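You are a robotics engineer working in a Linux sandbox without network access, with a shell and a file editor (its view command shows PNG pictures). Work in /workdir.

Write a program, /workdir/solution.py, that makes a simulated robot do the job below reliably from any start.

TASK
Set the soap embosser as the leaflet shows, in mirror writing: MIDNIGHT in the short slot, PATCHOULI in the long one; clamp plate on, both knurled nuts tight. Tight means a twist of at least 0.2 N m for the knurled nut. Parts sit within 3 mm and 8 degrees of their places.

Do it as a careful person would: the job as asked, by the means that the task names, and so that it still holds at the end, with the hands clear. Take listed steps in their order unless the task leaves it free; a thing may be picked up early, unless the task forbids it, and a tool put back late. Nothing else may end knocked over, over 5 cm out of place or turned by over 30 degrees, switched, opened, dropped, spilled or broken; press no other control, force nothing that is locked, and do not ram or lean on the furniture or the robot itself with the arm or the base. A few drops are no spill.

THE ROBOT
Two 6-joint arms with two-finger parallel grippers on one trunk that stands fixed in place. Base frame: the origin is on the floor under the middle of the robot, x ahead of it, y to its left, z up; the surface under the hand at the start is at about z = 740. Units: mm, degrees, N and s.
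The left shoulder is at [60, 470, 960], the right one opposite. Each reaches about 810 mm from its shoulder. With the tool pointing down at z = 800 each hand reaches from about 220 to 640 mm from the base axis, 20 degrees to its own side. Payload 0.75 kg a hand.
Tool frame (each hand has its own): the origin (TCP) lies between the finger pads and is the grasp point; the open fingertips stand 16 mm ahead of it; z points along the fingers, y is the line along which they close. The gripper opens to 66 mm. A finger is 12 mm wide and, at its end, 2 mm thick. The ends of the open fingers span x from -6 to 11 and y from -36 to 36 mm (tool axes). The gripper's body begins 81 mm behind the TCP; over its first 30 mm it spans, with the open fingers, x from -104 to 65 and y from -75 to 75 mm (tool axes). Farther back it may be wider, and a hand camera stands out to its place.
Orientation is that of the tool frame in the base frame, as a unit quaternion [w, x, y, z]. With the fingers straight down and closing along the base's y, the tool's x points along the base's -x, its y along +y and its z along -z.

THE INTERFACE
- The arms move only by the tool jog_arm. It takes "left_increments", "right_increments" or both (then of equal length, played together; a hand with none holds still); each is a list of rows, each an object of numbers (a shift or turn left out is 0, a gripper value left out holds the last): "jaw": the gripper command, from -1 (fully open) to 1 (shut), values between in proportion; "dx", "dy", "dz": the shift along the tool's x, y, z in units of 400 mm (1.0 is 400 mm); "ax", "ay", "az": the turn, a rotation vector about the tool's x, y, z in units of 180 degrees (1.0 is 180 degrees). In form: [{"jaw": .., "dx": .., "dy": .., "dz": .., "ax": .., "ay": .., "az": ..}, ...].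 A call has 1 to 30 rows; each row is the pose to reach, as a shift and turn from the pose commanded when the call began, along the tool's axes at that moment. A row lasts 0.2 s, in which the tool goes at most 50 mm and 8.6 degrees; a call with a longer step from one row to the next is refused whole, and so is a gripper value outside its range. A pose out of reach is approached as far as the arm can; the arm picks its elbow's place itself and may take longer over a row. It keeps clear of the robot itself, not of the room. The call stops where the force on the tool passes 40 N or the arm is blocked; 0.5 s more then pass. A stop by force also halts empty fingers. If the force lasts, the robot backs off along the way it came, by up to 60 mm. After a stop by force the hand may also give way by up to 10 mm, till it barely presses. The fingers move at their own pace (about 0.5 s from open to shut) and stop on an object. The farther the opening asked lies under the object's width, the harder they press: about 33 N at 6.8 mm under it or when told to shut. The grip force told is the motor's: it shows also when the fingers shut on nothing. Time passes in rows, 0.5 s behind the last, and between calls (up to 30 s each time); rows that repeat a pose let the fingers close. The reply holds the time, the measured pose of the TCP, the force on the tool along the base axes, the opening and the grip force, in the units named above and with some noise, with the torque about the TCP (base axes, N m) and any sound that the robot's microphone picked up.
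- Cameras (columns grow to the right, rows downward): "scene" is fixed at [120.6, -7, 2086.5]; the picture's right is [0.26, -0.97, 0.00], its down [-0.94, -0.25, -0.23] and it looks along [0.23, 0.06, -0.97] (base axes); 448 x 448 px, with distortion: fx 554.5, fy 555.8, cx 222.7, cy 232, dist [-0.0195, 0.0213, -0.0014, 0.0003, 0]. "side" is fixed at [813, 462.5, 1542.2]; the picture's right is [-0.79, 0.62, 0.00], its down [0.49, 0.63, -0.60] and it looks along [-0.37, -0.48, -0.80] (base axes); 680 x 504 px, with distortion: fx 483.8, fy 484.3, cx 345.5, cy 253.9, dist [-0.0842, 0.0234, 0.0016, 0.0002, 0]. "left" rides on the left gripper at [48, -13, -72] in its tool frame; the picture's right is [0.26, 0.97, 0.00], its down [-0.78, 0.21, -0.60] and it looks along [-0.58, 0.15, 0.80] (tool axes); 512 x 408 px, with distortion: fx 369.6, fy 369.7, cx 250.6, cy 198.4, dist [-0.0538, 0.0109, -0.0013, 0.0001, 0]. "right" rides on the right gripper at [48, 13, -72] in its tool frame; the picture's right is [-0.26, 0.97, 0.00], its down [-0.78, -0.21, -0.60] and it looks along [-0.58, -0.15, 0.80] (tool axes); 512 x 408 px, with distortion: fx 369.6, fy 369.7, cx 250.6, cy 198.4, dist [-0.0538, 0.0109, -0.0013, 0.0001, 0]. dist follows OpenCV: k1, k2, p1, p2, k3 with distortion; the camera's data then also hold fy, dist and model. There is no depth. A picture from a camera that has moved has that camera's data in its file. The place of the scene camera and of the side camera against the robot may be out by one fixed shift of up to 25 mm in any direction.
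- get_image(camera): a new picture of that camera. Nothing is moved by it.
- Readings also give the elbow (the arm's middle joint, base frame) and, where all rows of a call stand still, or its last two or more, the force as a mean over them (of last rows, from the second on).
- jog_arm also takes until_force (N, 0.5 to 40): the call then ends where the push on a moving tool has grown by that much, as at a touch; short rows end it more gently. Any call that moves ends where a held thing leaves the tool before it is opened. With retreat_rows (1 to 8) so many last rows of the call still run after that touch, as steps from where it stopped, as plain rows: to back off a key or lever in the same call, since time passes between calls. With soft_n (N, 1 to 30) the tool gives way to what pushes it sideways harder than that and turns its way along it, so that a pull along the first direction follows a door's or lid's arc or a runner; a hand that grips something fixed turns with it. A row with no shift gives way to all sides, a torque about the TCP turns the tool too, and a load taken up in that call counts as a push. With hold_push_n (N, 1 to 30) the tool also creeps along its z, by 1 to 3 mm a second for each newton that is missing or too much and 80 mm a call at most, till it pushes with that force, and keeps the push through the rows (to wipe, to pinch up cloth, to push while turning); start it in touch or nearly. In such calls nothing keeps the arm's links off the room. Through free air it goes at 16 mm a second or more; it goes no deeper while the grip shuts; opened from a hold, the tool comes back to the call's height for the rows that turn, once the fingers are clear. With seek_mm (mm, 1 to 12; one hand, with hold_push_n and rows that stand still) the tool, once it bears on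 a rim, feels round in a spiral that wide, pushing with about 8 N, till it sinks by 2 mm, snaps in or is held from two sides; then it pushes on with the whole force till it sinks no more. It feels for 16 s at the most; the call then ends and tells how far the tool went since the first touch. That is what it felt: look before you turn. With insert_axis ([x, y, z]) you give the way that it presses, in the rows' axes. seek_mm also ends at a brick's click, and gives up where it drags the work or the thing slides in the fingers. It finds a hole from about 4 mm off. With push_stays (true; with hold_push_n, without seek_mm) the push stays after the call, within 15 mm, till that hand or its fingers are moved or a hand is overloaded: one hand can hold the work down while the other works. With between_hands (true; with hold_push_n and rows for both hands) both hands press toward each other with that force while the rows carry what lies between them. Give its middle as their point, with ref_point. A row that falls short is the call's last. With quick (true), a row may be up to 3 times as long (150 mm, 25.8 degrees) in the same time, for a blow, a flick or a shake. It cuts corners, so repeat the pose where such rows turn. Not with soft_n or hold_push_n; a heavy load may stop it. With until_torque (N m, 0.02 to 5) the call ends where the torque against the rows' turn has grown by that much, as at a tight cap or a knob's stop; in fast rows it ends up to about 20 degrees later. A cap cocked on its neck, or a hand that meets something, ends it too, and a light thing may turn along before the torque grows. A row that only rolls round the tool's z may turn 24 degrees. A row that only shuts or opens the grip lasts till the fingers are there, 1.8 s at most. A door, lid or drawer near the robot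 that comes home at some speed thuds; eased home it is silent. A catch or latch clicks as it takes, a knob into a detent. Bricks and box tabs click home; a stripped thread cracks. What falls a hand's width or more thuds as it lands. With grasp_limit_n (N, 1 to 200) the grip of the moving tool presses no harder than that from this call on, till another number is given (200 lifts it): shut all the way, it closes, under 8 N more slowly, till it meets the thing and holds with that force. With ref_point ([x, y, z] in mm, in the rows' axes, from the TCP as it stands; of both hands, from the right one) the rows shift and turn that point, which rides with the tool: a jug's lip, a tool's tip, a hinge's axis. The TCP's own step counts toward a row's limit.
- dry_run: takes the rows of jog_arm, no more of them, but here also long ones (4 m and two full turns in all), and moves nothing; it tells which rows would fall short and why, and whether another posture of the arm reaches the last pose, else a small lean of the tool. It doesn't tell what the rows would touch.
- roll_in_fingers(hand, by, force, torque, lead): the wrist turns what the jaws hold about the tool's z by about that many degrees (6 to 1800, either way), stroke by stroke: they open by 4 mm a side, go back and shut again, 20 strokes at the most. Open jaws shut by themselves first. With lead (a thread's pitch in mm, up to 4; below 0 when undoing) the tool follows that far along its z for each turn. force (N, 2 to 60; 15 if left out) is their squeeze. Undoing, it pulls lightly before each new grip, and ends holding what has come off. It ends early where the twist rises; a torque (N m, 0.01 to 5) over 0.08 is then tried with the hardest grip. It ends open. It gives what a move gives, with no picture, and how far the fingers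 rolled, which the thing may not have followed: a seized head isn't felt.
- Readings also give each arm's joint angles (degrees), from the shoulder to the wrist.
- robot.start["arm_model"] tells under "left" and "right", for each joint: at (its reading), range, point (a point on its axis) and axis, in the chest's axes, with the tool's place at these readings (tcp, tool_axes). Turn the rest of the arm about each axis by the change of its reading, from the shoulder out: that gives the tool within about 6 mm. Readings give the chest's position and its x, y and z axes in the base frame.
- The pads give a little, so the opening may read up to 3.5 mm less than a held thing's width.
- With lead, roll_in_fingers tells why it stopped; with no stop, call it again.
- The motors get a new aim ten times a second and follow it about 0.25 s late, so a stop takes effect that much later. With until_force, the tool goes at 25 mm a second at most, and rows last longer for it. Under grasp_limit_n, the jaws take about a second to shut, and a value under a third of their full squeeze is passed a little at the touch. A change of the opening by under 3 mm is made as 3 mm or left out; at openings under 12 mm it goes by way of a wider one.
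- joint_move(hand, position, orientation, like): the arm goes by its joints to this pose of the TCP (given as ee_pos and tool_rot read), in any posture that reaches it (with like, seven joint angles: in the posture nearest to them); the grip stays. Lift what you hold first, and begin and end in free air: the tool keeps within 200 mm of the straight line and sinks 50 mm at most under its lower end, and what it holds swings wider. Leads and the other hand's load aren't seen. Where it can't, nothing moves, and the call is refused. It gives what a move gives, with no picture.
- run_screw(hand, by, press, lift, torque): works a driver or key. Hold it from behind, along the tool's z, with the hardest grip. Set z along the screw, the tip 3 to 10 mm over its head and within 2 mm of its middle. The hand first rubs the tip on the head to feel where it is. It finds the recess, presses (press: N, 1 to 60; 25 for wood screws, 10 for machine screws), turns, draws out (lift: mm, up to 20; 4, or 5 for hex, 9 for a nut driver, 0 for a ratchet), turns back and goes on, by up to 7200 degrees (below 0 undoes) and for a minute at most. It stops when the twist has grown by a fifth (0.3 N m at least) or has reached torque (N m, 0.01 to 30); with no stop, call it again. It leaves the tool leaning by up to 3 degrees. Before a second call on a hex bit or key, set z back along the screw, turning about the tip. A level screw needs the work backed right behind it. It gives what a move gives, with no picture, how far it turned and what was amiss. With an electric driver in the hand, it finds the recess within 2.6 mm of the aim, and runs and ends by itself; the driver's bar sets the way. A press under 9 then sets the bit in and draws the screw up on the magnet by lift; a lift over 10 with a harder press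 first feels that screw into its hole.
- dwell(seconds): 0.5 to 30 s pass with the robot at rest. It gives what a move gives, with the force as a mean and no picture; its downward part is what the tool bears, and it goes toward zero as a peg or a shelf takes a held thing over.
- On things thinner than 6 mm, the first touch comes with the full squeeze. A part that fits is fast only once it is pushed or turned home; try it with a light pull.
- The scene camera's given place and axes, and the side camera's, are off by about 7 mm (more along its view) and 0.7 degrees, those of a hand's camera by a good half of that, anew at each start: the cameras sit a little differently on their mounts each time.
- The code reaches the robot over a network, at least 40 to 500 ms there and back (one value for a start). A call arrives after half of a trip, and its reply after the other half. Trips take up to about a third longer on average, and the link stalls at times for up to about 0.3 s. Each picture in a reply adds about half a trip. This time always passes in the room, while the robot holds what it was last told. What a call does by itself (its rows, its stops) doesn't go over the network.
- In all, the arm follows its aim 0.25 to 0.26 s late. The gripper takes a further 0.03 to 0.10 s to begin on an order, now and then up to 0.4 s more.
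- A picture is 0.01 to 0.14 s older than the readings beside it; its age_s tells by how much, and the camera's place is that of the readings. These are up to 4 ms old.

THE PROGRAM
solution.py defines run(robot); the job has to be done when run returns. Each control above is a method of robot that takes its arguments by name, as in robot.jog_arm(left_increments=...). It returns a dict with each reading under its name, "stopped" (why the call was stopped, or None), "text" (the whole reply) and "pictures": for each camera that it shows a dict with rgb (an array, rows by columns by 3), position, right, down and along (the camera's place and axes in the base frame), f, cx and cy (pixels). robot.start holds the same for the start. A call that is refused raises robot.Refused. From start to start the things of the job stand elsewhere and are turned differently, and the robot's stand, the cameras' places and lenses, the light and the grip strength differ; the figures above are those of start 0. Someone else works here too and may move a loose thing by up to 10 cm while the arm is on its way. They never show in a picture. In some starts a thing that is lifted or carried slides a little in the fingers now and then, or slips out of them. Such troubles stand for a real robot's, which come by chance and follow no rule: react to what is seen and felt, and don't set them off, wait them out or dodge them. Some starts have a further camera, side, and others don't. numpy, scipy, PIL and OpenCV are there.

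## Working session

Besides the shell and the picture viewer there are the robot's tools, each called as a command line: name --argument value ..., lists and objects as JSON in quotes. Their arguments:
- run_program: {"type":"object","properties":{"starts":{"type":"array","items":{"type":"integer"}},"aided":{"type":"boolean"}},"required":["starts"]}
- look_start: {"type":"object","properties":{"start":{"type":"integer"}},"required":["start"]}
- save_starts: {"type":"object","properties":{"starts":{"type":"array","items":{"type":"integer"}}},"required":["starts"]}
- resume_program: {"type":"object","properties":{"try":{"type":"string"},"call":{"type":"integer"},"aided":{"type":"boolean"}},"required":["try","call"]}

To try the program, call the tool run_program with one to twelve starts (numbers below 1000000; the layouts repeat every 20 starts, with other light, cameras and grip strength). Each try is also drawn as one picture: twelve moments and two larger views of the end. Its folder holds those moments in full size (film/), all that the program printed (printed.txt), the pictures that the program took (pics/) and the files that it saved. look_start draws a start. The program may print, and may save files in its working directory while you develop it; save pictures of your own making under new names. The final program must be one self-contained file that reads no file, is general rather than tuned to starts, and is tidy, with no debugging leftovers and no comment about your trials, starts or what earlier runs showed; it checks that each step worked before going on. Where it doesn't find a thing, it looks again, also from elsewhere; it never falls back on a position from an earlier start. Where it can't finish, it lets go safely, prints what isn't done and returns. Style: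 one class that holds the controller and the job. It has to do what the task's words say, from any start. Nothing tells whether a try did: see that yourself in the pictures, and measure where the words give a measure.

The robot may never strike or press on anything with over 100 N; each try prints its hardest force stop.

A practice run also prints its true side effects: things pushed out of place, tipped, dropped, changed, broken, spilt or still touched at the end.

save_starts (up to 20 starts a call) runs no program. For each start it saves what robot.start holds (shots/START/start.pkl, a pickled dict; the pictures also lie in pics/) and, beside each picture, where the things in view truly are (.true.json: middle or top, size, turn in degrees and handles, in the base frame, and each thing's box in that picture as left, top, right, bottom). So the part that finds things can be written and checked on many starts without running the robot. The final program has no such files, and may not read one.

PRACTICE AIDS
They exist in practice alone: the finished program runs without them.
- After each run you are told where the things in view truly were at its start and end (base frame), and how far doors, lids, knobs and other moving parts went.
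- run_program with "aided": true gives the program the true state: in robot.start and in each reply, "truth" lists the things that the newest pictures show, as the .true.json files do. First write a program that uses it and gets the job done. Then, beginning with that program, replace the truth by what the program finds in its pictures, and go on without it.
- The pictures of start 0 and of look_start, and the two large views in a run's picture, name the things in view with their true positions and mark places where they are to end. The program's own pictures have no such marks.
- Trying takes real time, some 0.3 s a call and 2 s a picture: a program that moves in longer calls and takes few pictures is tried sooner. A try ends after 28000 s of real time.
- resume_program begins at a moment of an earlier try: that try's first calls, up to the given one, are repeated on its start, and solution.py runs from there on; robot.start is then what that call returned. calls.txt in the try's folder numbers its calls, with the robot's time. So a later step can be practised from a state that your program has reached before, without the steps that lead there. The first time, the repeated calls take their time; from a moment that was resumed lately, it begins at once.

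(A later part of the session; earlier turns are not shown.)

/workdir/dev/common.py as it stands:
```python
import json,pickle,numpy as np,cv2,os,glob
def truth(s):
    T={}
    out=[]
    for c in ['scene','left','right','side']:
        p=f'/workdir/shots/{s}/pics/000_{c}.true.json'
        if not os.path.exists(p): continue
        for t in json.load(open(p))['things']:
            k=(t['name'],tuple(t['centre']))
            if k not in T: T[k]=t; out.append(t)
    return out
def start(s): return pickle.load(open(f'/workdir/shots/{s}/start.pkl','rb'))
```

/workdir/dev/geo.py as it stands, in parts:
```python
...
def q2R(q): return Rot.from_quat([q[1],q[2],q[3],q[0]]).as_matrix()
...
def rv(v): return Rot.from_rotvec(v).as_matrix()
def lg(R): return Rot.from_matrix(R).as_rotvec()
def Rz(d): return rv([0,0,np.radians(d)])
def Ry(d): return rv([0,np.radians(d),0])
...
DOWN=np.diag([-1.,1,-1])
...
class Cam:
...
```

View /workdir/v/a.png

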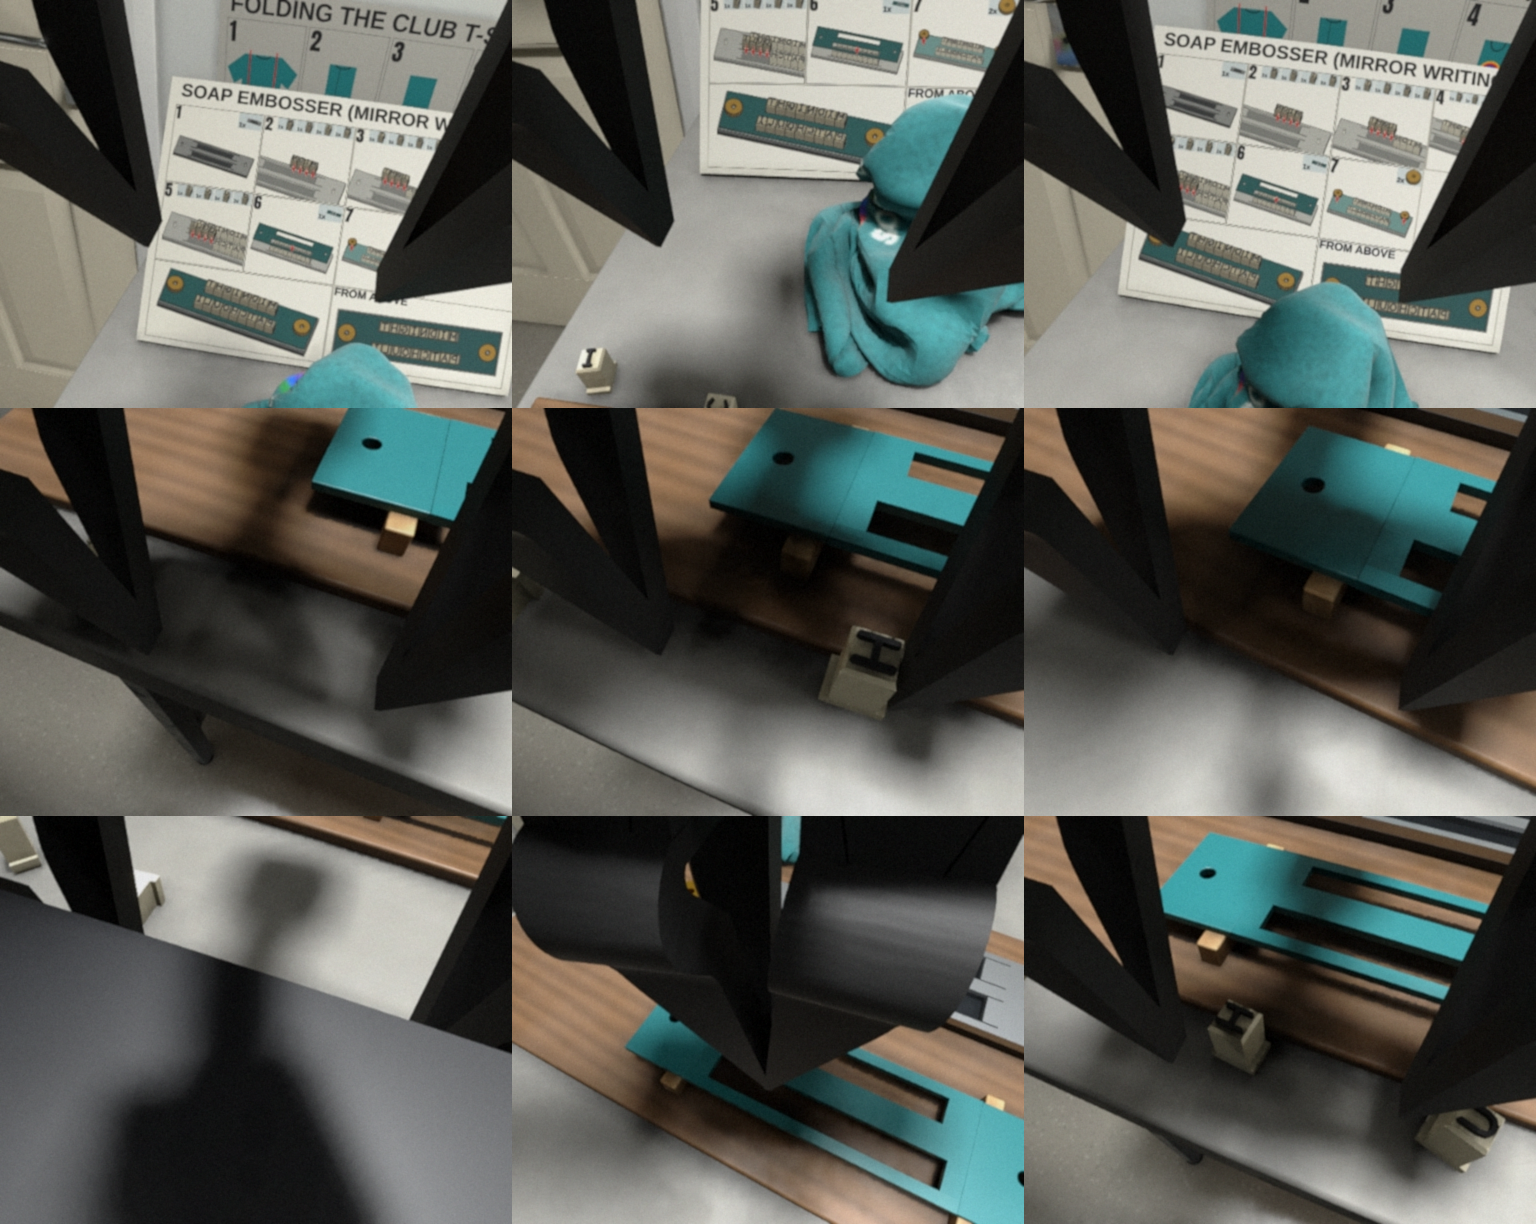

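```bash
cd /workdir; cat >> dev/geo.py <<'E'
SH={'left':np.array([60,470,960.]),'right':np.array([60,-470,960.])}
SG={'left':-1,'right':1}
LU=np.hypot(300,60); AU=np.degrees(np.arctan2(60,300)); LF=300.; LT=199.8
LO=np.array([-175,-104,2,-175,-105,-175.]); HI=np.array([175,70,178,175,126,175.])
def fk(h,q):
    s=SG[h]; R=Rz(s*q[0])@Ry(q[1]); e=SH[h]+R@[60,0,300]; R=R@Ry(q[2]); w=e+R@[0,0,LF]
    R=R@Rz(s*q[3])@Ry(q[4])@Rz(s*q[5]); return w+R@[0,0,LT],R
def ik(h,p,R):
    s=SG[h]; w=np.asarray(p,float)-R[:,2]*LT-SH[h]; r=np.hypot(w[0],w[1]); d=np.linalg.norm(w)
    c=(d*d-LU*LU-LF*LF)/(2*LU*LF)
    if abs(c)>1: return None
    b=np.arccos(c); az=np.degrees(np.arctan2(w[1],w[0]))
    q1=np.degrees(np.arctan2(r,w[2])-np.arctan2(LF*np.sin(b),LU+LF*c))-AU; q2=np.degrees(b)+AU
    M=(Rz(az)@Ry(q1+q2)).T@R
    q4=np.degrees(np.arccos(np.clip(M[2,2],-1,1))); q3=np.degrees(np.arctan2(M[1,2],M[0,2])); q5=np.degrees(np.arctan2(M[2,1],-M[2,0]))
    return np.array([s*az,q1,q2,s*q3,q4,s*q5])
def q6(a): return np.array(a,float)[[0,1,3,4,5,6]]
def toolR(yaw,tilt):
    "tilt>0: tip points towards tool -x (away from the camera side)"
    return Rz(yaw)@Ry(-tilt)@DOWN
E
cd dev; python3 -c "
from common import *; from geo import *
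np.set_printoptions(precision=2,suppress=True)
for s in (0,5,9):
  st=start(s)
  for h in SH:
    m=st['arm_model'][h]; q=q6(m['at']); p,R=fk(h,q)
    print(h,p-st[h+'_ee_pos'],np.degrees(lg(R.T@q2R(st[h+'_tool_rot']))),ik(h,p,R)-q,m['point'][1],m['range']==st['arm_model']['left']['range'])
d=pickle.load(open('../runs/002_start0/data.pkl','rb'))
for t,r,c in d['log'][1::3]:
    h='left';q=q6(r[h+'_joint angles']); p,R=fk(h,q); print(q,p-r[h+'_ee_pos'],np.degrees(lg(R.T@q2R(r[h+'_tool_rot']))))
for c in ('left','right'):
  for s in (0,5,9):
    st=start(s); cam=Cam(st['pictures'][c]); R=q2R(st[c+'_tool_rot']); np.set_printoptions(precision=4); print(c,R.T@(cam.p-st[c+'_ee_pos']),(R.T@cam.R).T.ravel())
"
```

```text
left [ 0.18 -0.08  0.11] [ 0.01  0.02 -0.  ] [-0.  0.  0.  0. -0.  0.] [60.0, 470.0, 0.0] True
right [ 0.17  0.29 -0.12] [ 0.03 -0.07  0.03] [ 0.  0.  0. -0. -0.  0.] [60.0, -470.0, 0.0] True
left [ 0.18 -0.21 -0.32] [ 0.07 -0.   -0.04] [-0.  0. -0. -0.  0.  0.] [60.0, 470.0, 0.0] True
right [ 0.41  0.11 -0.16] [-0.    0.01 -0.02] [ 0. -0.  0.  0.  0.  0.] [60.0, -470.0, 0.0] True
left [ 0.44 -0.15 -0.13] [ 0.09 -0.04 -0.06] [ 0. -0. -0.  0.  0.  0.] [60.0, 470.0, 0.0] True
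right [ 0.23  0.34 -0.19] [ 0.03 -0.02 -0.  ] [ 0.  0. -0.  0.  0. -0.] [60.0, -470.0, 0.0] True
[32.3 51.3 18.  -9.1 98.3 20.5] [ 0.25  0.46 -0.72] [-0.01 -0.04 -0.01]
[ 39.   43.5  51.9 -11.2  73.   31.1] [-0.24 -0.46 -0.42] [ 0.06 -0.09 -0.02]
[42.7 16.8 99.4  6.9 69.5 44.1] [ 0.17 -0.47  0.11] [ 0.   -0.01 -0.11]
[62.  45.  76.1  8.9 62.1 62.6] [ 0.16 -0.32 -0.22] [ 0.04 -0.08 -0.06]
[ 52.6  30.7 107.   10.1  46.3  50.4] [ 0.21 -0.58  0.03] [ 0.   -0.09 -0.13]
[48.6 35.2 75.2  7.7 74.7 51.1] [ 0.22 -0.02 -0.79] [ 0.1  -0.16 -0.07]
left [ 48.8065 -12.942  -72.2994] [ 0.2555  0.9668 -0.001  -0.7749  0.2041 -0.5983 -0.5782  0.1537  0.8013]
left [ 48.704  -12.7906 -72.0698] [ 0.2561  0.9666 -0.0019 -0.7751  0.2042 -0.5979 -0.5776  0.1546  0.8016]
left [ 48.3415 -12.4234 -71.6493] [ 0.2562  0.9666 -0.0006 -0.776   0.2053 -0.5964 -0.5764  0.1533  0.8027]
right [ 48.9314  13.4312 -72.2433] [-0.2572  0.9664 -0.0018 -0.7754 -0.2075 -0.5964 -0.5767 -0.152   0.8027]
right [ 48.5451  13.5247 -71.9037] [-0.2575  0.9663 -0.001  -0.7748 -0.2071 -0.5973 -0.5774 -0.153   0.802 ]
right [ 47.5327  12.483  -71.9749] [-0.2562  0.9666  0.0006 -0.7758 -0.2052 -0.5967 -0.5766 -0.1533  0.8025]
```

```bash
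cd /workdir; cat > dev/rb.py <<'E'
import numpy as np, pickle, time
from geo import *
np.set_printoptions(precision=1,suppress=True,linewidth=200)
CAMP={'left':np.array([48.4,-12.9,-72]),'right':np.array([48.4,12.9,-72])}
CAMZ={'left':np.array([-.577,.153,.802]),'right':np.array([-.577,-.153,.802])}
def lookpose(h,X,R,D): return np.array(X,float)-R@(CAMP[h]+D*CAMZ[h])
class RB:
    def __init__(s,robot):
        s.r=robot; s.last=robot.start; s.log=[]; s.pics=[]
        s.cmd={h:s.pose(h) for h in('left','right')}
    def pose(s,h): return np.array(s.last[h+'_ee_pos'],float),q2R(s.last[h+'_tool_rot'])
    def q(s,h): return q6(s.last[h+'_joint angles'])
    def rec(s,tag,r):
        s.last={**s.last,**r}; s.log.append((tag,{k:v for k,v in r.items() if k!='pictures'},{h:(c[0].copy(),c[1].copy()) for h,c in s.cmd.items()}))
    def path(s,h,poses,jaw=None,tag='go',**kw):
        for k in range(0,len(poses),30):
            p0,R0=s.cmd[h]; rows=[]
            for p,R in poses[k:k+30]:
                a=R0.T@(p-p0)/400; b=lg(R0.T@R)/np.pi
                row=dict(dx=a[0],dy=a[1],dz=a[2],ax=b[0],ay=b[1],az=b[2])
                if jaw is not None: row['jaw']=jaw
                rows.append({k:float(v) for k,v in row.items()})
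            r=s.r.jog_arm(**{h+'_increments':rows},**kw)
            s.cmd[h]=(p,R); s.rec(tag,r)
            if r['stopped'] or 'short' in r['text']:
                print('   !',r['stopped'],[l for l in r['text'].split('\n') if 'short' in l]); s.cmd[h]=s.pose(h); break
        return r
    def go(s,h,p,R,step=40,ang=8,n=None,hold=0,**kw):
        p=np.array(p,float)
        if ik(h,p,R) is None: print('unreachable',p); return None
        p0,R0=s.cmd[h]; w=lg(R0.T@R)
        n=n or max(1,int(np.ceil(max(np.linalg.norm(p-p0)/step,np.degrees(np.linalg.norm(w))/ang))))
        return s.path(h,[(p0+(p-p0)*i/n,R0@rv(w*i/n)) for i in list(range(1,n+1))+[n]*hold],**kw)
    def goj(s,h,p,R,hold=0,**kw):
        q1=ik(h,p,R); q0=ik(h,*s.cmd[h])
        if q1 is None or (q1<LO+2).any() or (q1>HI-2).any(): print('unreachable',p,q1); return None
        for n in range(1,200):
            P=[fk(h,q0+(q1-q0)*i/n) for i in range(n+1)]
            if all(np.linalg.norm(a[0]-b[0])<45 and np.linalg.norm(lg(a[1].T@b[1]))<np.radians(8.3) for a,b in zip(P,P[1:])): break
        return s.path(h,P[1:]+P[-1:]*hold,**kw)
    def show(s,h,tag=''):
        p,R=s.pose(h); c=s.cmd[h]; qc=ik(h,*c)
        print(tag,h,'t',s.last['t'],'pos',p,'err',p-c[0],'qerr',s.q(h)-qc if qc is not None else None,'F',s.last[h+'_contact_force'],'op',s.last[h+'_opening'],s.last[h+'_grasp_force'],s.last['stopped'])
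    def snap(s,c,tag=''):
        r=s.r.get_image(camera=c); p=r['pictures'][c]; s.pics.append((tag,c,p,{k:v for k,v in {**s.last,**r}.items() if k!='pictures'})); s.lastpic=r; return p
    def save(s): pickle.dump(dict(log=s.log,pics=s.pics),open('data.pkl','wb'))
E
cat > solution.py <<'E'
import sys,os,time
sys.path.insert(0,'/workdir/dev')
from rb import *
def run(robot):
    b=RB(robot); h='left'
    def look(X,yaw,tilt,D,tag):
        R=toolR(yaw,tilt); p=lookpose(h,X,R,D)
        if b.goj(h,p,R,hold=3) is None: return
        b.show(h,tag); b.snap(h,tag)
    b.goj('right',[300,-380,1000],DOWN)
    # leaflet
    for X,yaw,tilt,D in (([830,330,930],-15,35,250),([830,230,930],-20,35,250),([830,120,930],-30,35,290),([800,330,800],-15,15,230),([800,120,800],-30,15,300)):
        look(X,yaw,tilt,D,'leaf')
    print(list(b.lastpic))
    b.goj(h,[400,200,950],DOWN)
    F=np.array([442,156,760.])
    for yaw,tilt,D,dy in ((-15,-25,300,0),(-15,-25,220,0),(-15,-25,150,60),(-15,-25,150,-40),(-15,10,150,60),(-15,10,150,-60),(-15,30,150,80),(-60,0,160,60),(-105,0,160,60),(-105,0,160,-60),(-105,30,150,90),(-150,0,200,0),(-150,-20,200,0),(-90,0,260,0),(-15,0,260,0),(30,0,220,0),(75,-20,200,0),(75,-10,160,60),(75,-20,160,-60)):
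        look(F+[0,dy,0],yaw,tilt,D,'frame')
    P=np.array([342,156,764.])
    for yaw,tilt,D,dy in ((-15,-25,280,0),(-15,-20,160,60),(-15,-20,160,-60),(-105,0,200,60),(-105,20,160,100)):
        look(P+[0,dy,0],yaw,tilt,D,'plate')
    b.goj(h,[400,300,900],DOWN)
    for yaw,tilt in ((-15,-25),(-15,10),(-60,20),(-105,20),(30,10)):
        look([410,307,770],yaw,tilt,135,'block')
    b.goj(h,[400,300,900],DOWN,hold=3)
    for j in (-0.5,0,0.4,0.7,1,-1):
        b.go(h,*b.cmd[h],jaw=j,hold=3); b.show(h); b.snap(h,'jaw')
    b.snap('side')
    b.save()
E
```

```text
(no output)
```

run_program --starts '[15]' --aided true

```text
start 15: the program ran to its end; ended at 105 s after 83 calls; force stops 0; side effects: none; picture: runs/003_start15/film.png
truly, at the start (base frame, mm): clamp plate middle [342.0, 156.0, 762.0], turned -90.0 degrees; letter m block middle [301.0, -84.0, 762.0], turned 142.0 degrees; letter i block middle [410.0, 307.0, 762.0], turned 104.0 degrees; letter d block middle [286.0, 365.0, 762.0], turned -116.0 degrees; letter n block middle [476.0, -112.0, 762.0], turned 166.0 degrees; letter i block middle [298.0, 297.0, 762.0], turned -9.0 degrees; letter g block middle [252.0, 240.0, 748.0], turned -90.0 degrees; letter h block middle [540.0, 430.0, 754.0], turned 117.0 degrees; letter t block middle [475.0, 4.0, 762.0], turned 100.0 degrees; letter p block middle [247.0, 9.0, 747.0], turned 18.0 degrees; letter a block middle [363.0, 319.0, 762.0], turned -23.0 degrees; letter t block middle [563.0, 23.0, 747.0], turned -3.0 degrees; letter c block middle [553.0, 86.0, 747.0], turned 38.0 degrees; letter h block middle [515.0, 121.0, 762.0], turned -125.0 degrees; letter o block middle [508.0, 222.0, 762.0], turned -92.0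 degrees; letter u block middle [355.0, -83.0, 762.0], turned -16.0 degrees
truly, at the end (base frame, mm): clamp plate middle [343.0, 157.0, 762.0], turned -91.0 degrees; letter m block middle [301.0, -84.0, 762.0], turned 142.0 degrees; letter i block middle [394.0, 324.0, 762.0], turned 128.0 degrees; letter d block middle [286.0, 365.0, 762.0], turned -116.0 degrees; letter n block middle [476.0, -112.0, 762.0], turned 166.0 degrees; letter i block middle [298.0, 297.0, 762.0], turned -9.0 degrees; letter g block middle [252.0, 240.0, 748.0], turned -90.0 degrees; letter h block middle [540.0, 430.0, 754.0], turned 117.0 degrees; letter t block middle [475.0, 4.0, 762.0], turned 101.0 degrees; letter p block middle [247.0, 9.0, 747.0], turned 18.0 degrees; letter a block middle [358.0, 316.0, 762.0], turned -30.0 degrees; letter t block middle [563.0, 23.0, 747.0], turned -3.0 degrees; letter c block middle [553.0, 86.0, 747.0], turned 38.0 degrees; letter h block middle [515.0, 121.0, 762.0], turned -125.0 degrees; letter o block middle [508.0, 222.0, 762.0], turned -92.0 degrees; letter u block middle [355.0, -83.0, 762.0], turned -16.0 degrees
 0.1 -0.1  0.1  0.5  0.3 -0.9] F [-2.9, 2.2, 0.0] op 66.1 0.0 None
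frame left t 57.9 pos [441.9 176.6 815.9] err [-2.6 -4.1 -7.2] qerr [ 0.4  1.4 -0.7  0.7  0.2 -0.6] F [5.3, -2.7, -1.9] op 66.1 0.1 None
frame left t 59.9 pos [446.4  72.2 827.1] err [-1.1  0.5 -0.8] qerr [-0.1  0.2 -0.3  0.2  0.6 -0.3] F [-5.4, 4.5, 0.6] op 66.1 0.0 None
plate left t 63.6 pos [298.7 133.8 945.5] err [ 1.2 -3.1 -4.6] qerr [-0.   1.2 -0.8  0.4 -0.   0.3] F [4.2, -5.2, -1.9] op 66.1 0.1 None
plate left t 65.8 pos [319.2 204.4 834.9] err [ 1.5 -6.1  3. ] qerr [ 0.2  0.2 -1.1  0.7  0.3 -0.1] F [0.2, -0.9, 1.2] op 66.1 0.1 None
plate left t 67.8 pos [316.4  91.3 834.5] err [-1.3  0.8  2.6] qerr [-0.  -0.4  0.4  0.1  0.  -0.2] F [-3.6, 4.8, 0.6] op 66.1 0.1 None
plate left t 71.5 pos [342.7 279.7 849.3] err [ 0.5 -5.6 -3.1] qerr [ 0.5  1.2 -1.   0.6  0.2 -0.2] F [4.1, -3.2, -2.1] op 66.1 0.0 None
plate left t 73.5 pos [348.6 310.4 804.9] err [ 2.1 -7.1  3. ] qerr [ 0.6 -0.1 -0.6  1.1  0.2 -0.3] F [0.7, -0.7, 2.0] op 66.1 0.0 None
block left t 79.4 pos [394.3 298.5 814.6] err [-2.7 -4.  -0.7] qerr [ 0.4  0.1  0.1  0.7 -0.1 -0.2] F [-4.3, 1.5, 0.6] op 66.1 0.1 None
block left t 81.7 pos [374.9 306.9 797.5] err [ 1.  -1.8 -3.1] qerr [-0.3  1.  -0.9  1.7  0.5 -1.7] F [4.0, -1.8, -2.7] op 66.1 0.1 None
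block left t 84.3 pos [382.6 330.6 792.6] err [-0.6 -7.3 -1.4] qerr [ 0.8  0.6 -0.6  1.2  0.3 -0.4] F [3.1, -1.7, -0.5] op 66.1 0.0 None
block left t 86.9 pos [409.3 341.2 794.2] err [-3.6 -6.6  0.2] qerr [ 0.7  0.1  0.2  1.   0.3 -0. ] F [-4.7, 0.4, 0.8] op 66.1 0.0 None
block left t 91.8 pos [383.6 281.1 796.4] err [ 0.3 -1.5 -4.2] qerr [-0.2  1.  -0.6  1.1 -0.1 -0.8] F [3.7, -1.6, -1.3] op 66.1 0.1 None
 left t 95.8 pos [395.8 297.9 893. ] err [-4.2 -2.1 -7. ] qerr [ 0.2  0.8  0.4  0.7 -0.1 -0.4] F [-0.1, -1.7, -1.3] op 50.2 0.0 None
 left t 97.6 pos [396.  297.5 894.2] err [-4.  -2.5 -5.8] qerr [ 0.2  0.8  0.2  0.9  0.1 -0.6] F [0.2, -0.6, -1.6] op 33.1 0.0 None
 left t 99.3 pos [396.3 297.5 894.6] err [-3.7 -2.5 -5.4] qerr [ 0.1  0.7  0.1  1.   0.1 -0.6] F [0.2, -0.2, -1.7] op 20.1 0.0 None
 left t 100.9 pos [396.6 297.4 894.8] err [-3.4 -2.6 -5.2] qerr [ 0.   0.7  0.1  1.1  0.1 -0.9] F [0.3, -0.9, -1.6] op 9.9 0.0 None
 left t 102.7 pos [397.4 298.2 895.2] err [-2.6 -1.8 -4.8] qerr [ 0.   0.7  0.1  0.8  0.1 -0.6] F [1.0, -1.2, -1.7] op 0.0 25.8 None
 left t 104.6 pos [397.7 297.4 895.3] err [-2.3 -2.6 -4.7] qerr [ 0.   0.7  0.1  1.  -0.1 -0.7] F [1.5, -1.2, -1.8] op 65.7 0.0 None
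```

```bash
cd /workdir; cat > dev/mont.py <<'E'
import pickle,cv2,numpy as np,sys
def mont(ims,name,cols=3,labels=None,scale=1):
    H=max(i.shape[0] for i in ims); W=max(i.shape[1] for i in ims); out=[]
    for k,im in enumerate(ims):
        o=np.zeros((H,W,3),np.uint8); o[:im.shape[0],:im.shape[1]]=im if im.ndim==3 else im[...,None]
        if scale!=1: o=cv2.resize(o,None,fx=scale,fy=scale,interpolation=cv2.INTER_CUBIC if scale>1 else cv2.INTER_AREA)
        if labels is not None: cv2.putText(o,str(labels[k]),(3,14),0,0.5,(0,255,255),1)
        out.append(o)
    while len(out)%cols: out.append(out[0]*0)
    cv2.imwrite(name,np.vstack([np.hstack(out[i:i+cols]) for i in range(0,len(out),cols)]))
def load(run):
    import glob
    return pickle.load(open(glob.glob(f'/workdir/runs/{run}*/data.pkl')[0],'rb'))
if __name__=='__main__':
    d=load(sys.argv[1]); idx=eval(sys.argv[2]); cols=int(sys.argv[3]); sc=float(sys.argv[4]) if len(sys.argv)>4 else 1
    mont([np.ascontiguousarray(d['pics'][i][2]['rgb'][::-1,::-1,::-1]) for i in idx],'/workdir/v/a.png',cols,[f"{i} {d['pics'][i][0]}" for i in idx],sc)
E
head -30 runs/003_start15/printed.txt | cut -c1-150; python3 dev/mont.py 003 "[0,1,2,3]" 2 1.7;  cp v/a.png v/b.png; python3 dev/mont.py 003 "[4,5,6,7,8,9,10,11,12,13,14,15]" 4
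```

```text
leaf left t 5.8 pos [670.6 346.2 973.1] err [-5.8  1.3 -7.2] qerr [-0.4 -0.3  1.5  1.3  0.1 -0.3] F [-4.3, 0.4, -0.2] op 66.1 0.1 None
leaf left t 7.6 pos [672.8 256.  976.1] err [-5.5 -2.2 -4.2] qerr [ 0.1 -0.4  1.2  1.1  0.1 -0.5] F [-8.3, 2.7, -1.5] op 66.1 0.0 None
leaf left t 9.4 pos [645.5 187.5 987.7] err [-4.6 -0.  -5.6] qerr [-0.  -0.6  1.9  0.8 -0.7  0. ] F [-8.4, 3.2, -1.9] op 66.1 0.1 None
leaf left t 11.8 pos [686.6 332.2 887.4] err [-0.9 -4.9  0.6] qerr [ 0.1  0.1 -0.3  1.   0.1 -0.2] F [-0.3, -0.3, 1.5] op 66.1 0.0 None
unreachable [641.4 173.5 930.6] None
['stopped', 'text', 'taken', 'truth', 'pictures']
frame left t 16.1 pos [394.9 135.6 965.9] err [1.8 0.7 0.4] qerr [-0.3  0.3 -0.5  0.3  0.2  0.3] F [-6.9, 7.2, -1.2] op 66.1 0.1 None
frame left t 17.9 pos [412.8 138.8 891.3] err [ 2.3 -4.1  3.5] qerr [ 0.1  0.5 -1.7  0.4  0.5  0.2] F [0.2, -1.1, 2.5] op 66.1 0.0 None
frame left t 19.8 pos [424.9 205.4 816.2] err [-0.8 -4.6 -3.7] qerr [ 0.3  1.1 -1.1  0.7  0.3  0.2] F [4.4, -2.7, -0.2] op 66.1 0.0 None
frame left t 21.8 pos [425.8 107.4 820.8] err [ 0.1 -2.6  0.9] qerr [ 0.1  0.7 -1.4  0.2  0.7 -0. ] F [-7.4, 6.7, 1.1] op 66.1 0.1 None
frame left t 24.2 pos [393.6 214.9 796.3] err [-1.4 -3.3 -4.6] qerr [ 0.2  1.1 -0.7  1.4  0.2 -1.4] F [3.8, -3.8, -2.6] op 66.1 0.0 None
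frame left t 26.1 pos [392.8  99.2 801.2] err [-2.2  1.   0.3] qerr [-0.1 -0.2  0.4  0.7 -0.  -0.8] F [-3.5, 4.0, 0.4] op 66.1 0.0 None
frame left t 28.9 pos [383.9 235.7 781.5] err [-0.3 -5.4 -1.3] qerr [ 0.4  0.5 -1.   3.1 -0.5 -3.2] F [2.6, -2.9, -2.4] op 66.1 0.0 None
frame left t 32.7 pos [406.2 245.9 815.7] err [-3.8 -2.3 -0.6] qerr [ 0.2 -0.1  0.4  0.8 -0.2 -0.5] F [-4.1, 2.0, 0.9] op 66.1 0.1 None
frame left t 35.2 pos [438.  257.8 815.9] err [-4.2 -3.6 -0.4] qerr [ 0.3 -0.   0.2  1.   0.2 -0.4] F [-3.8, 1.3, 0.9] op 66.1 0.0 None
frame left t 37.2 pos [440.9 142.5 815. ] err [-1.3  1.1 -1.3] qerr [-0.3  0.1  0.1  0.8  0.1 -1. ] F [-4.4, 4.0, 0.7] op 66.1 0.0 None
frame left t 39.5 pos [444.8 300.  775.4] err [-2.3 -3.8 -7.4] qerr [ 0.3  1.5 -0.7  0.7  0.4 -0.3] F [4.8, -0.5, -1.7] op 66.1 0.0 None
frame left t 42.3 pos [489.5 203.7 849. ] err [-1.7 -1.1  0.6] qerr [ 0.   0.1 -0.2  0.7  0.4 -0.5] F [-4.8, 3.3, 1.1] op 66.1 0.0 None
frame left t 44.5 pos [460.9 185.5 859.2] err [-0.6 -2.2 -6.8] qerr [ 0.   1.2 -0.7  0.7  0.1 -0.5] F [5.2, -3.7, -0.8] op 66.1 0.0 None
frame left t 47.5 pos [414.5 254.1 890.8] err [-0.6 -3.5 -5.7] qerr [ 0.3  1.2 -0.6  0.5  0.1 -0.5] F [2.4, -2.3, -0.9] op 66.1 0.1 None
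frame left t 50.8 pos [335.6 157.4 892.8] err [-1.3  1.1 -3.7] qerr [-0.2  0.4  0.3  0.5 -0.2 -0.9] F [-1.2, 1.1, 0.3] op 66.1 0.1 None
frame left t 53.4 pos [384.1  99.9 864.9] err [-0.3  1.1  0.5] qerr [-0.2 -0.1  0.1  0.4  0.1 -1. ] F [-3.7, 4.7, -0.7] op 66.1 0.1 None
frame left t 56.1 pos [447.6 119.  866.9] err [-3.  -0.8  0.9] qerr [ 0.1 -0.1  0.1  0.5  0.3 -0.9] F [-2.9, 2.2, 0.0] op 66.1 0.0 None
frame left t 57.9 pos [441.9 176.6 815.9] err [-2.6 -4.1 -7.2] qerr [ 0.4  1.4 -0.7  0.7  0.2 -0.6] F [5.3, -2.7, -1.9] op 66.1 0.1 None
frame left t 59.9 pos [446.4  72.2 827.1] err [-1.1  0.5 -0.8] qerr [-0.1  0.2 -0.3  0.2  0.6 -0.3] F [-5.4, 4.5, 0.6] op 66.1 0.0 None
plate left t 63.6 pos [298.7 133.8 945.5] err [ 1.2 -3.1 -4.6] qerr [-0.   1.2 -0.8  0.4 -0.   0.3] F [4.2, -5.2, -1.9] op 66.1 0.1 None
plate left t 65.8 pos [319.2 204.4 834.9] err [ 1.5 -6.1  3. ] qerr [ 0.2  0.2 -1.1  0.7  0.3 -0.1] F [0.2, -0.9, 1.2] op 66.1 0.1 None
plate left t 67.8 pos [316.4  91.3 834.5] err [-1.3  0.8  2.6] qerr [-0.  -0.4  0.4  0.1  0.  -0.2] F [-3.6, 4.8, 0.6] op 66.1 0.1 None
plate left t 71.5 pos [342.7 279.7 849.3] err [ 0.5 -5.6 -3.1] qerr [ 0.5  1.2 -1.   0.6  0.2 -0.2] F [4.1, -3.2, -2.1] op 66.1 0.0 None
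plate left t 73.5 pos [348.6 310.4 804.9] err [ 2.1 -7.1  3. ] qerr [ 0.6 -0.1 -0.6  1.1  0.2 -0.3] F [0.7, -0.7, 2.0] op 66.1 0.0 None
```

View /workdir/v/b.png

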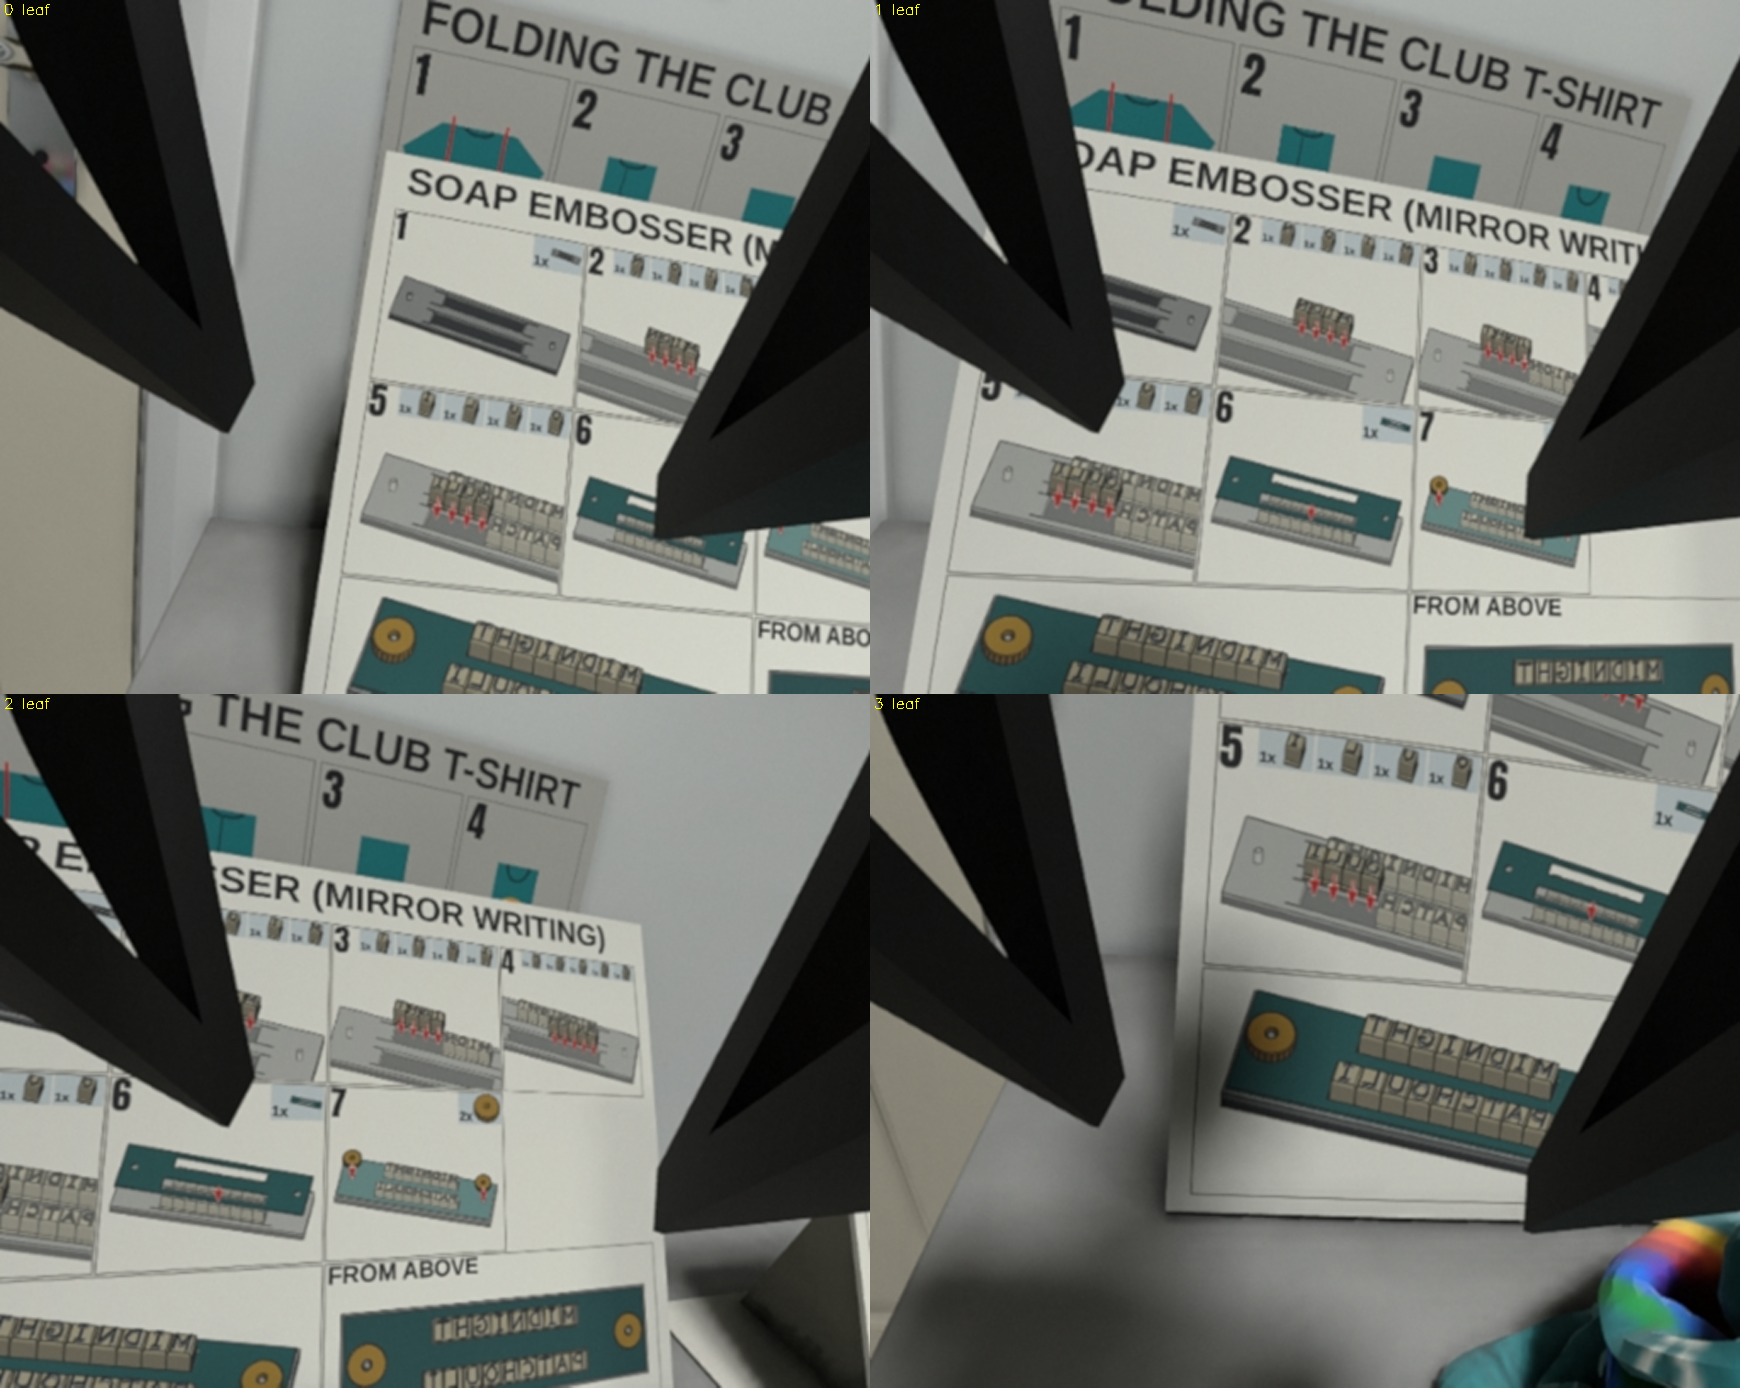

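View /workdir/v/a.png

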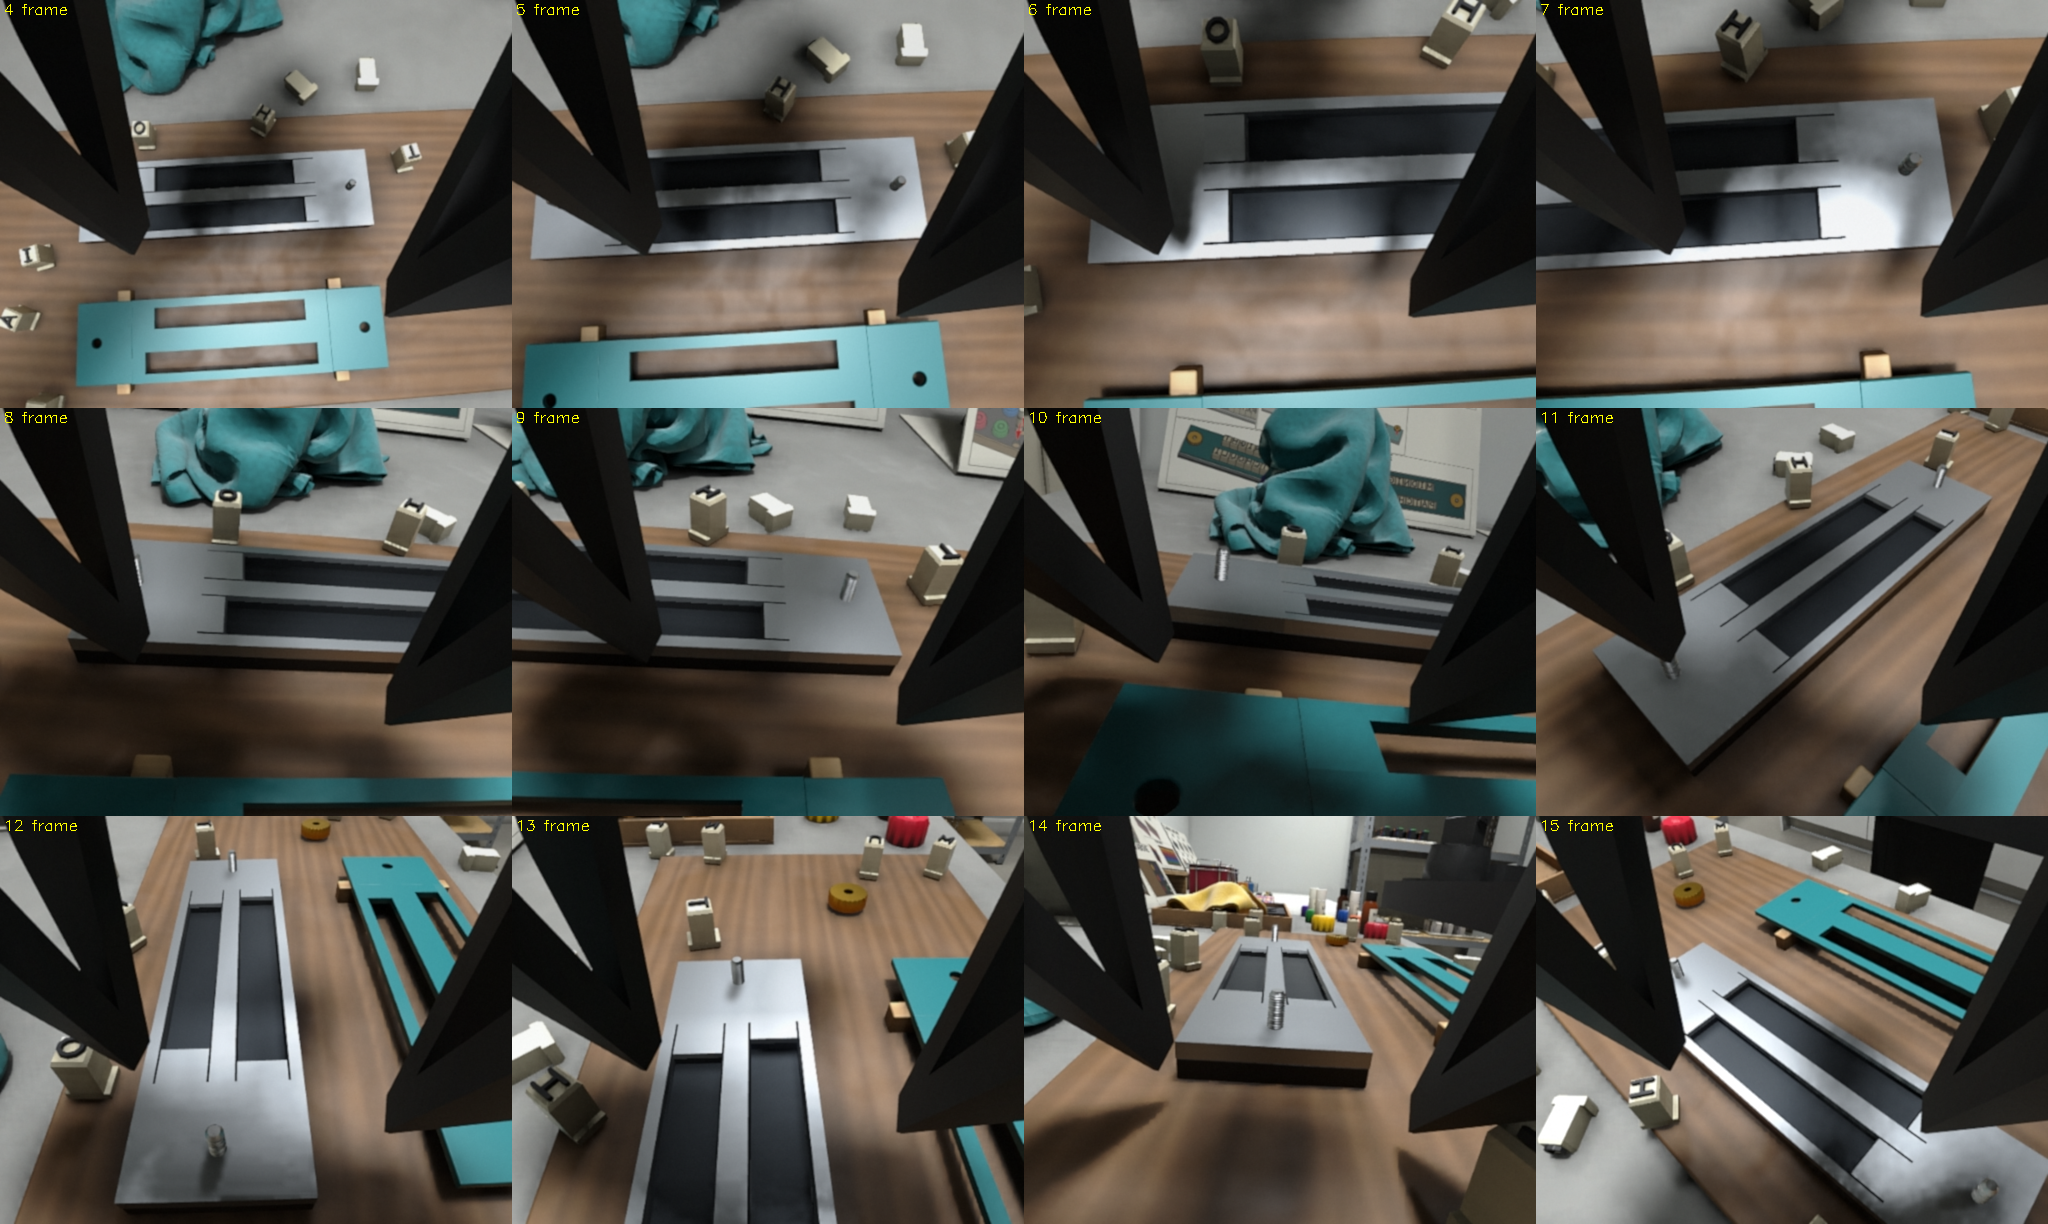

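```bash
cd /workdir; python3 dev/mont.py 003 "[16,17,18,21,23,26,28,29,30,31,34,35]" 4 0.85; python3 -c "
import sys; sys.path.insert(0,'dev')
from mont import *
d=load('003')
def cr(i,x,y,r=60): 
    im=d['pics'][i][2]['rgb'][::-1,::-1,::-1]; im=cv2.getRectSubPix(np.ascontiguousarray(im),(2*r,2*r),(x,y)); return cv2.resize((255*(im/255.)**0.7).astype(np.uint8),(420,420),interpolation=cv2.INTER_CUBIC)
mont([cr(13,50,255,65),cr(12,85,250,50),cr(15,60,295,65),cr(6,200,50,50),cr(9,230,105,60),cr(14,252,200,50),cr(13,335,85,40),cr(13,225,220,90)],'v/b.png',4)
"
```

```text
(no output)
```

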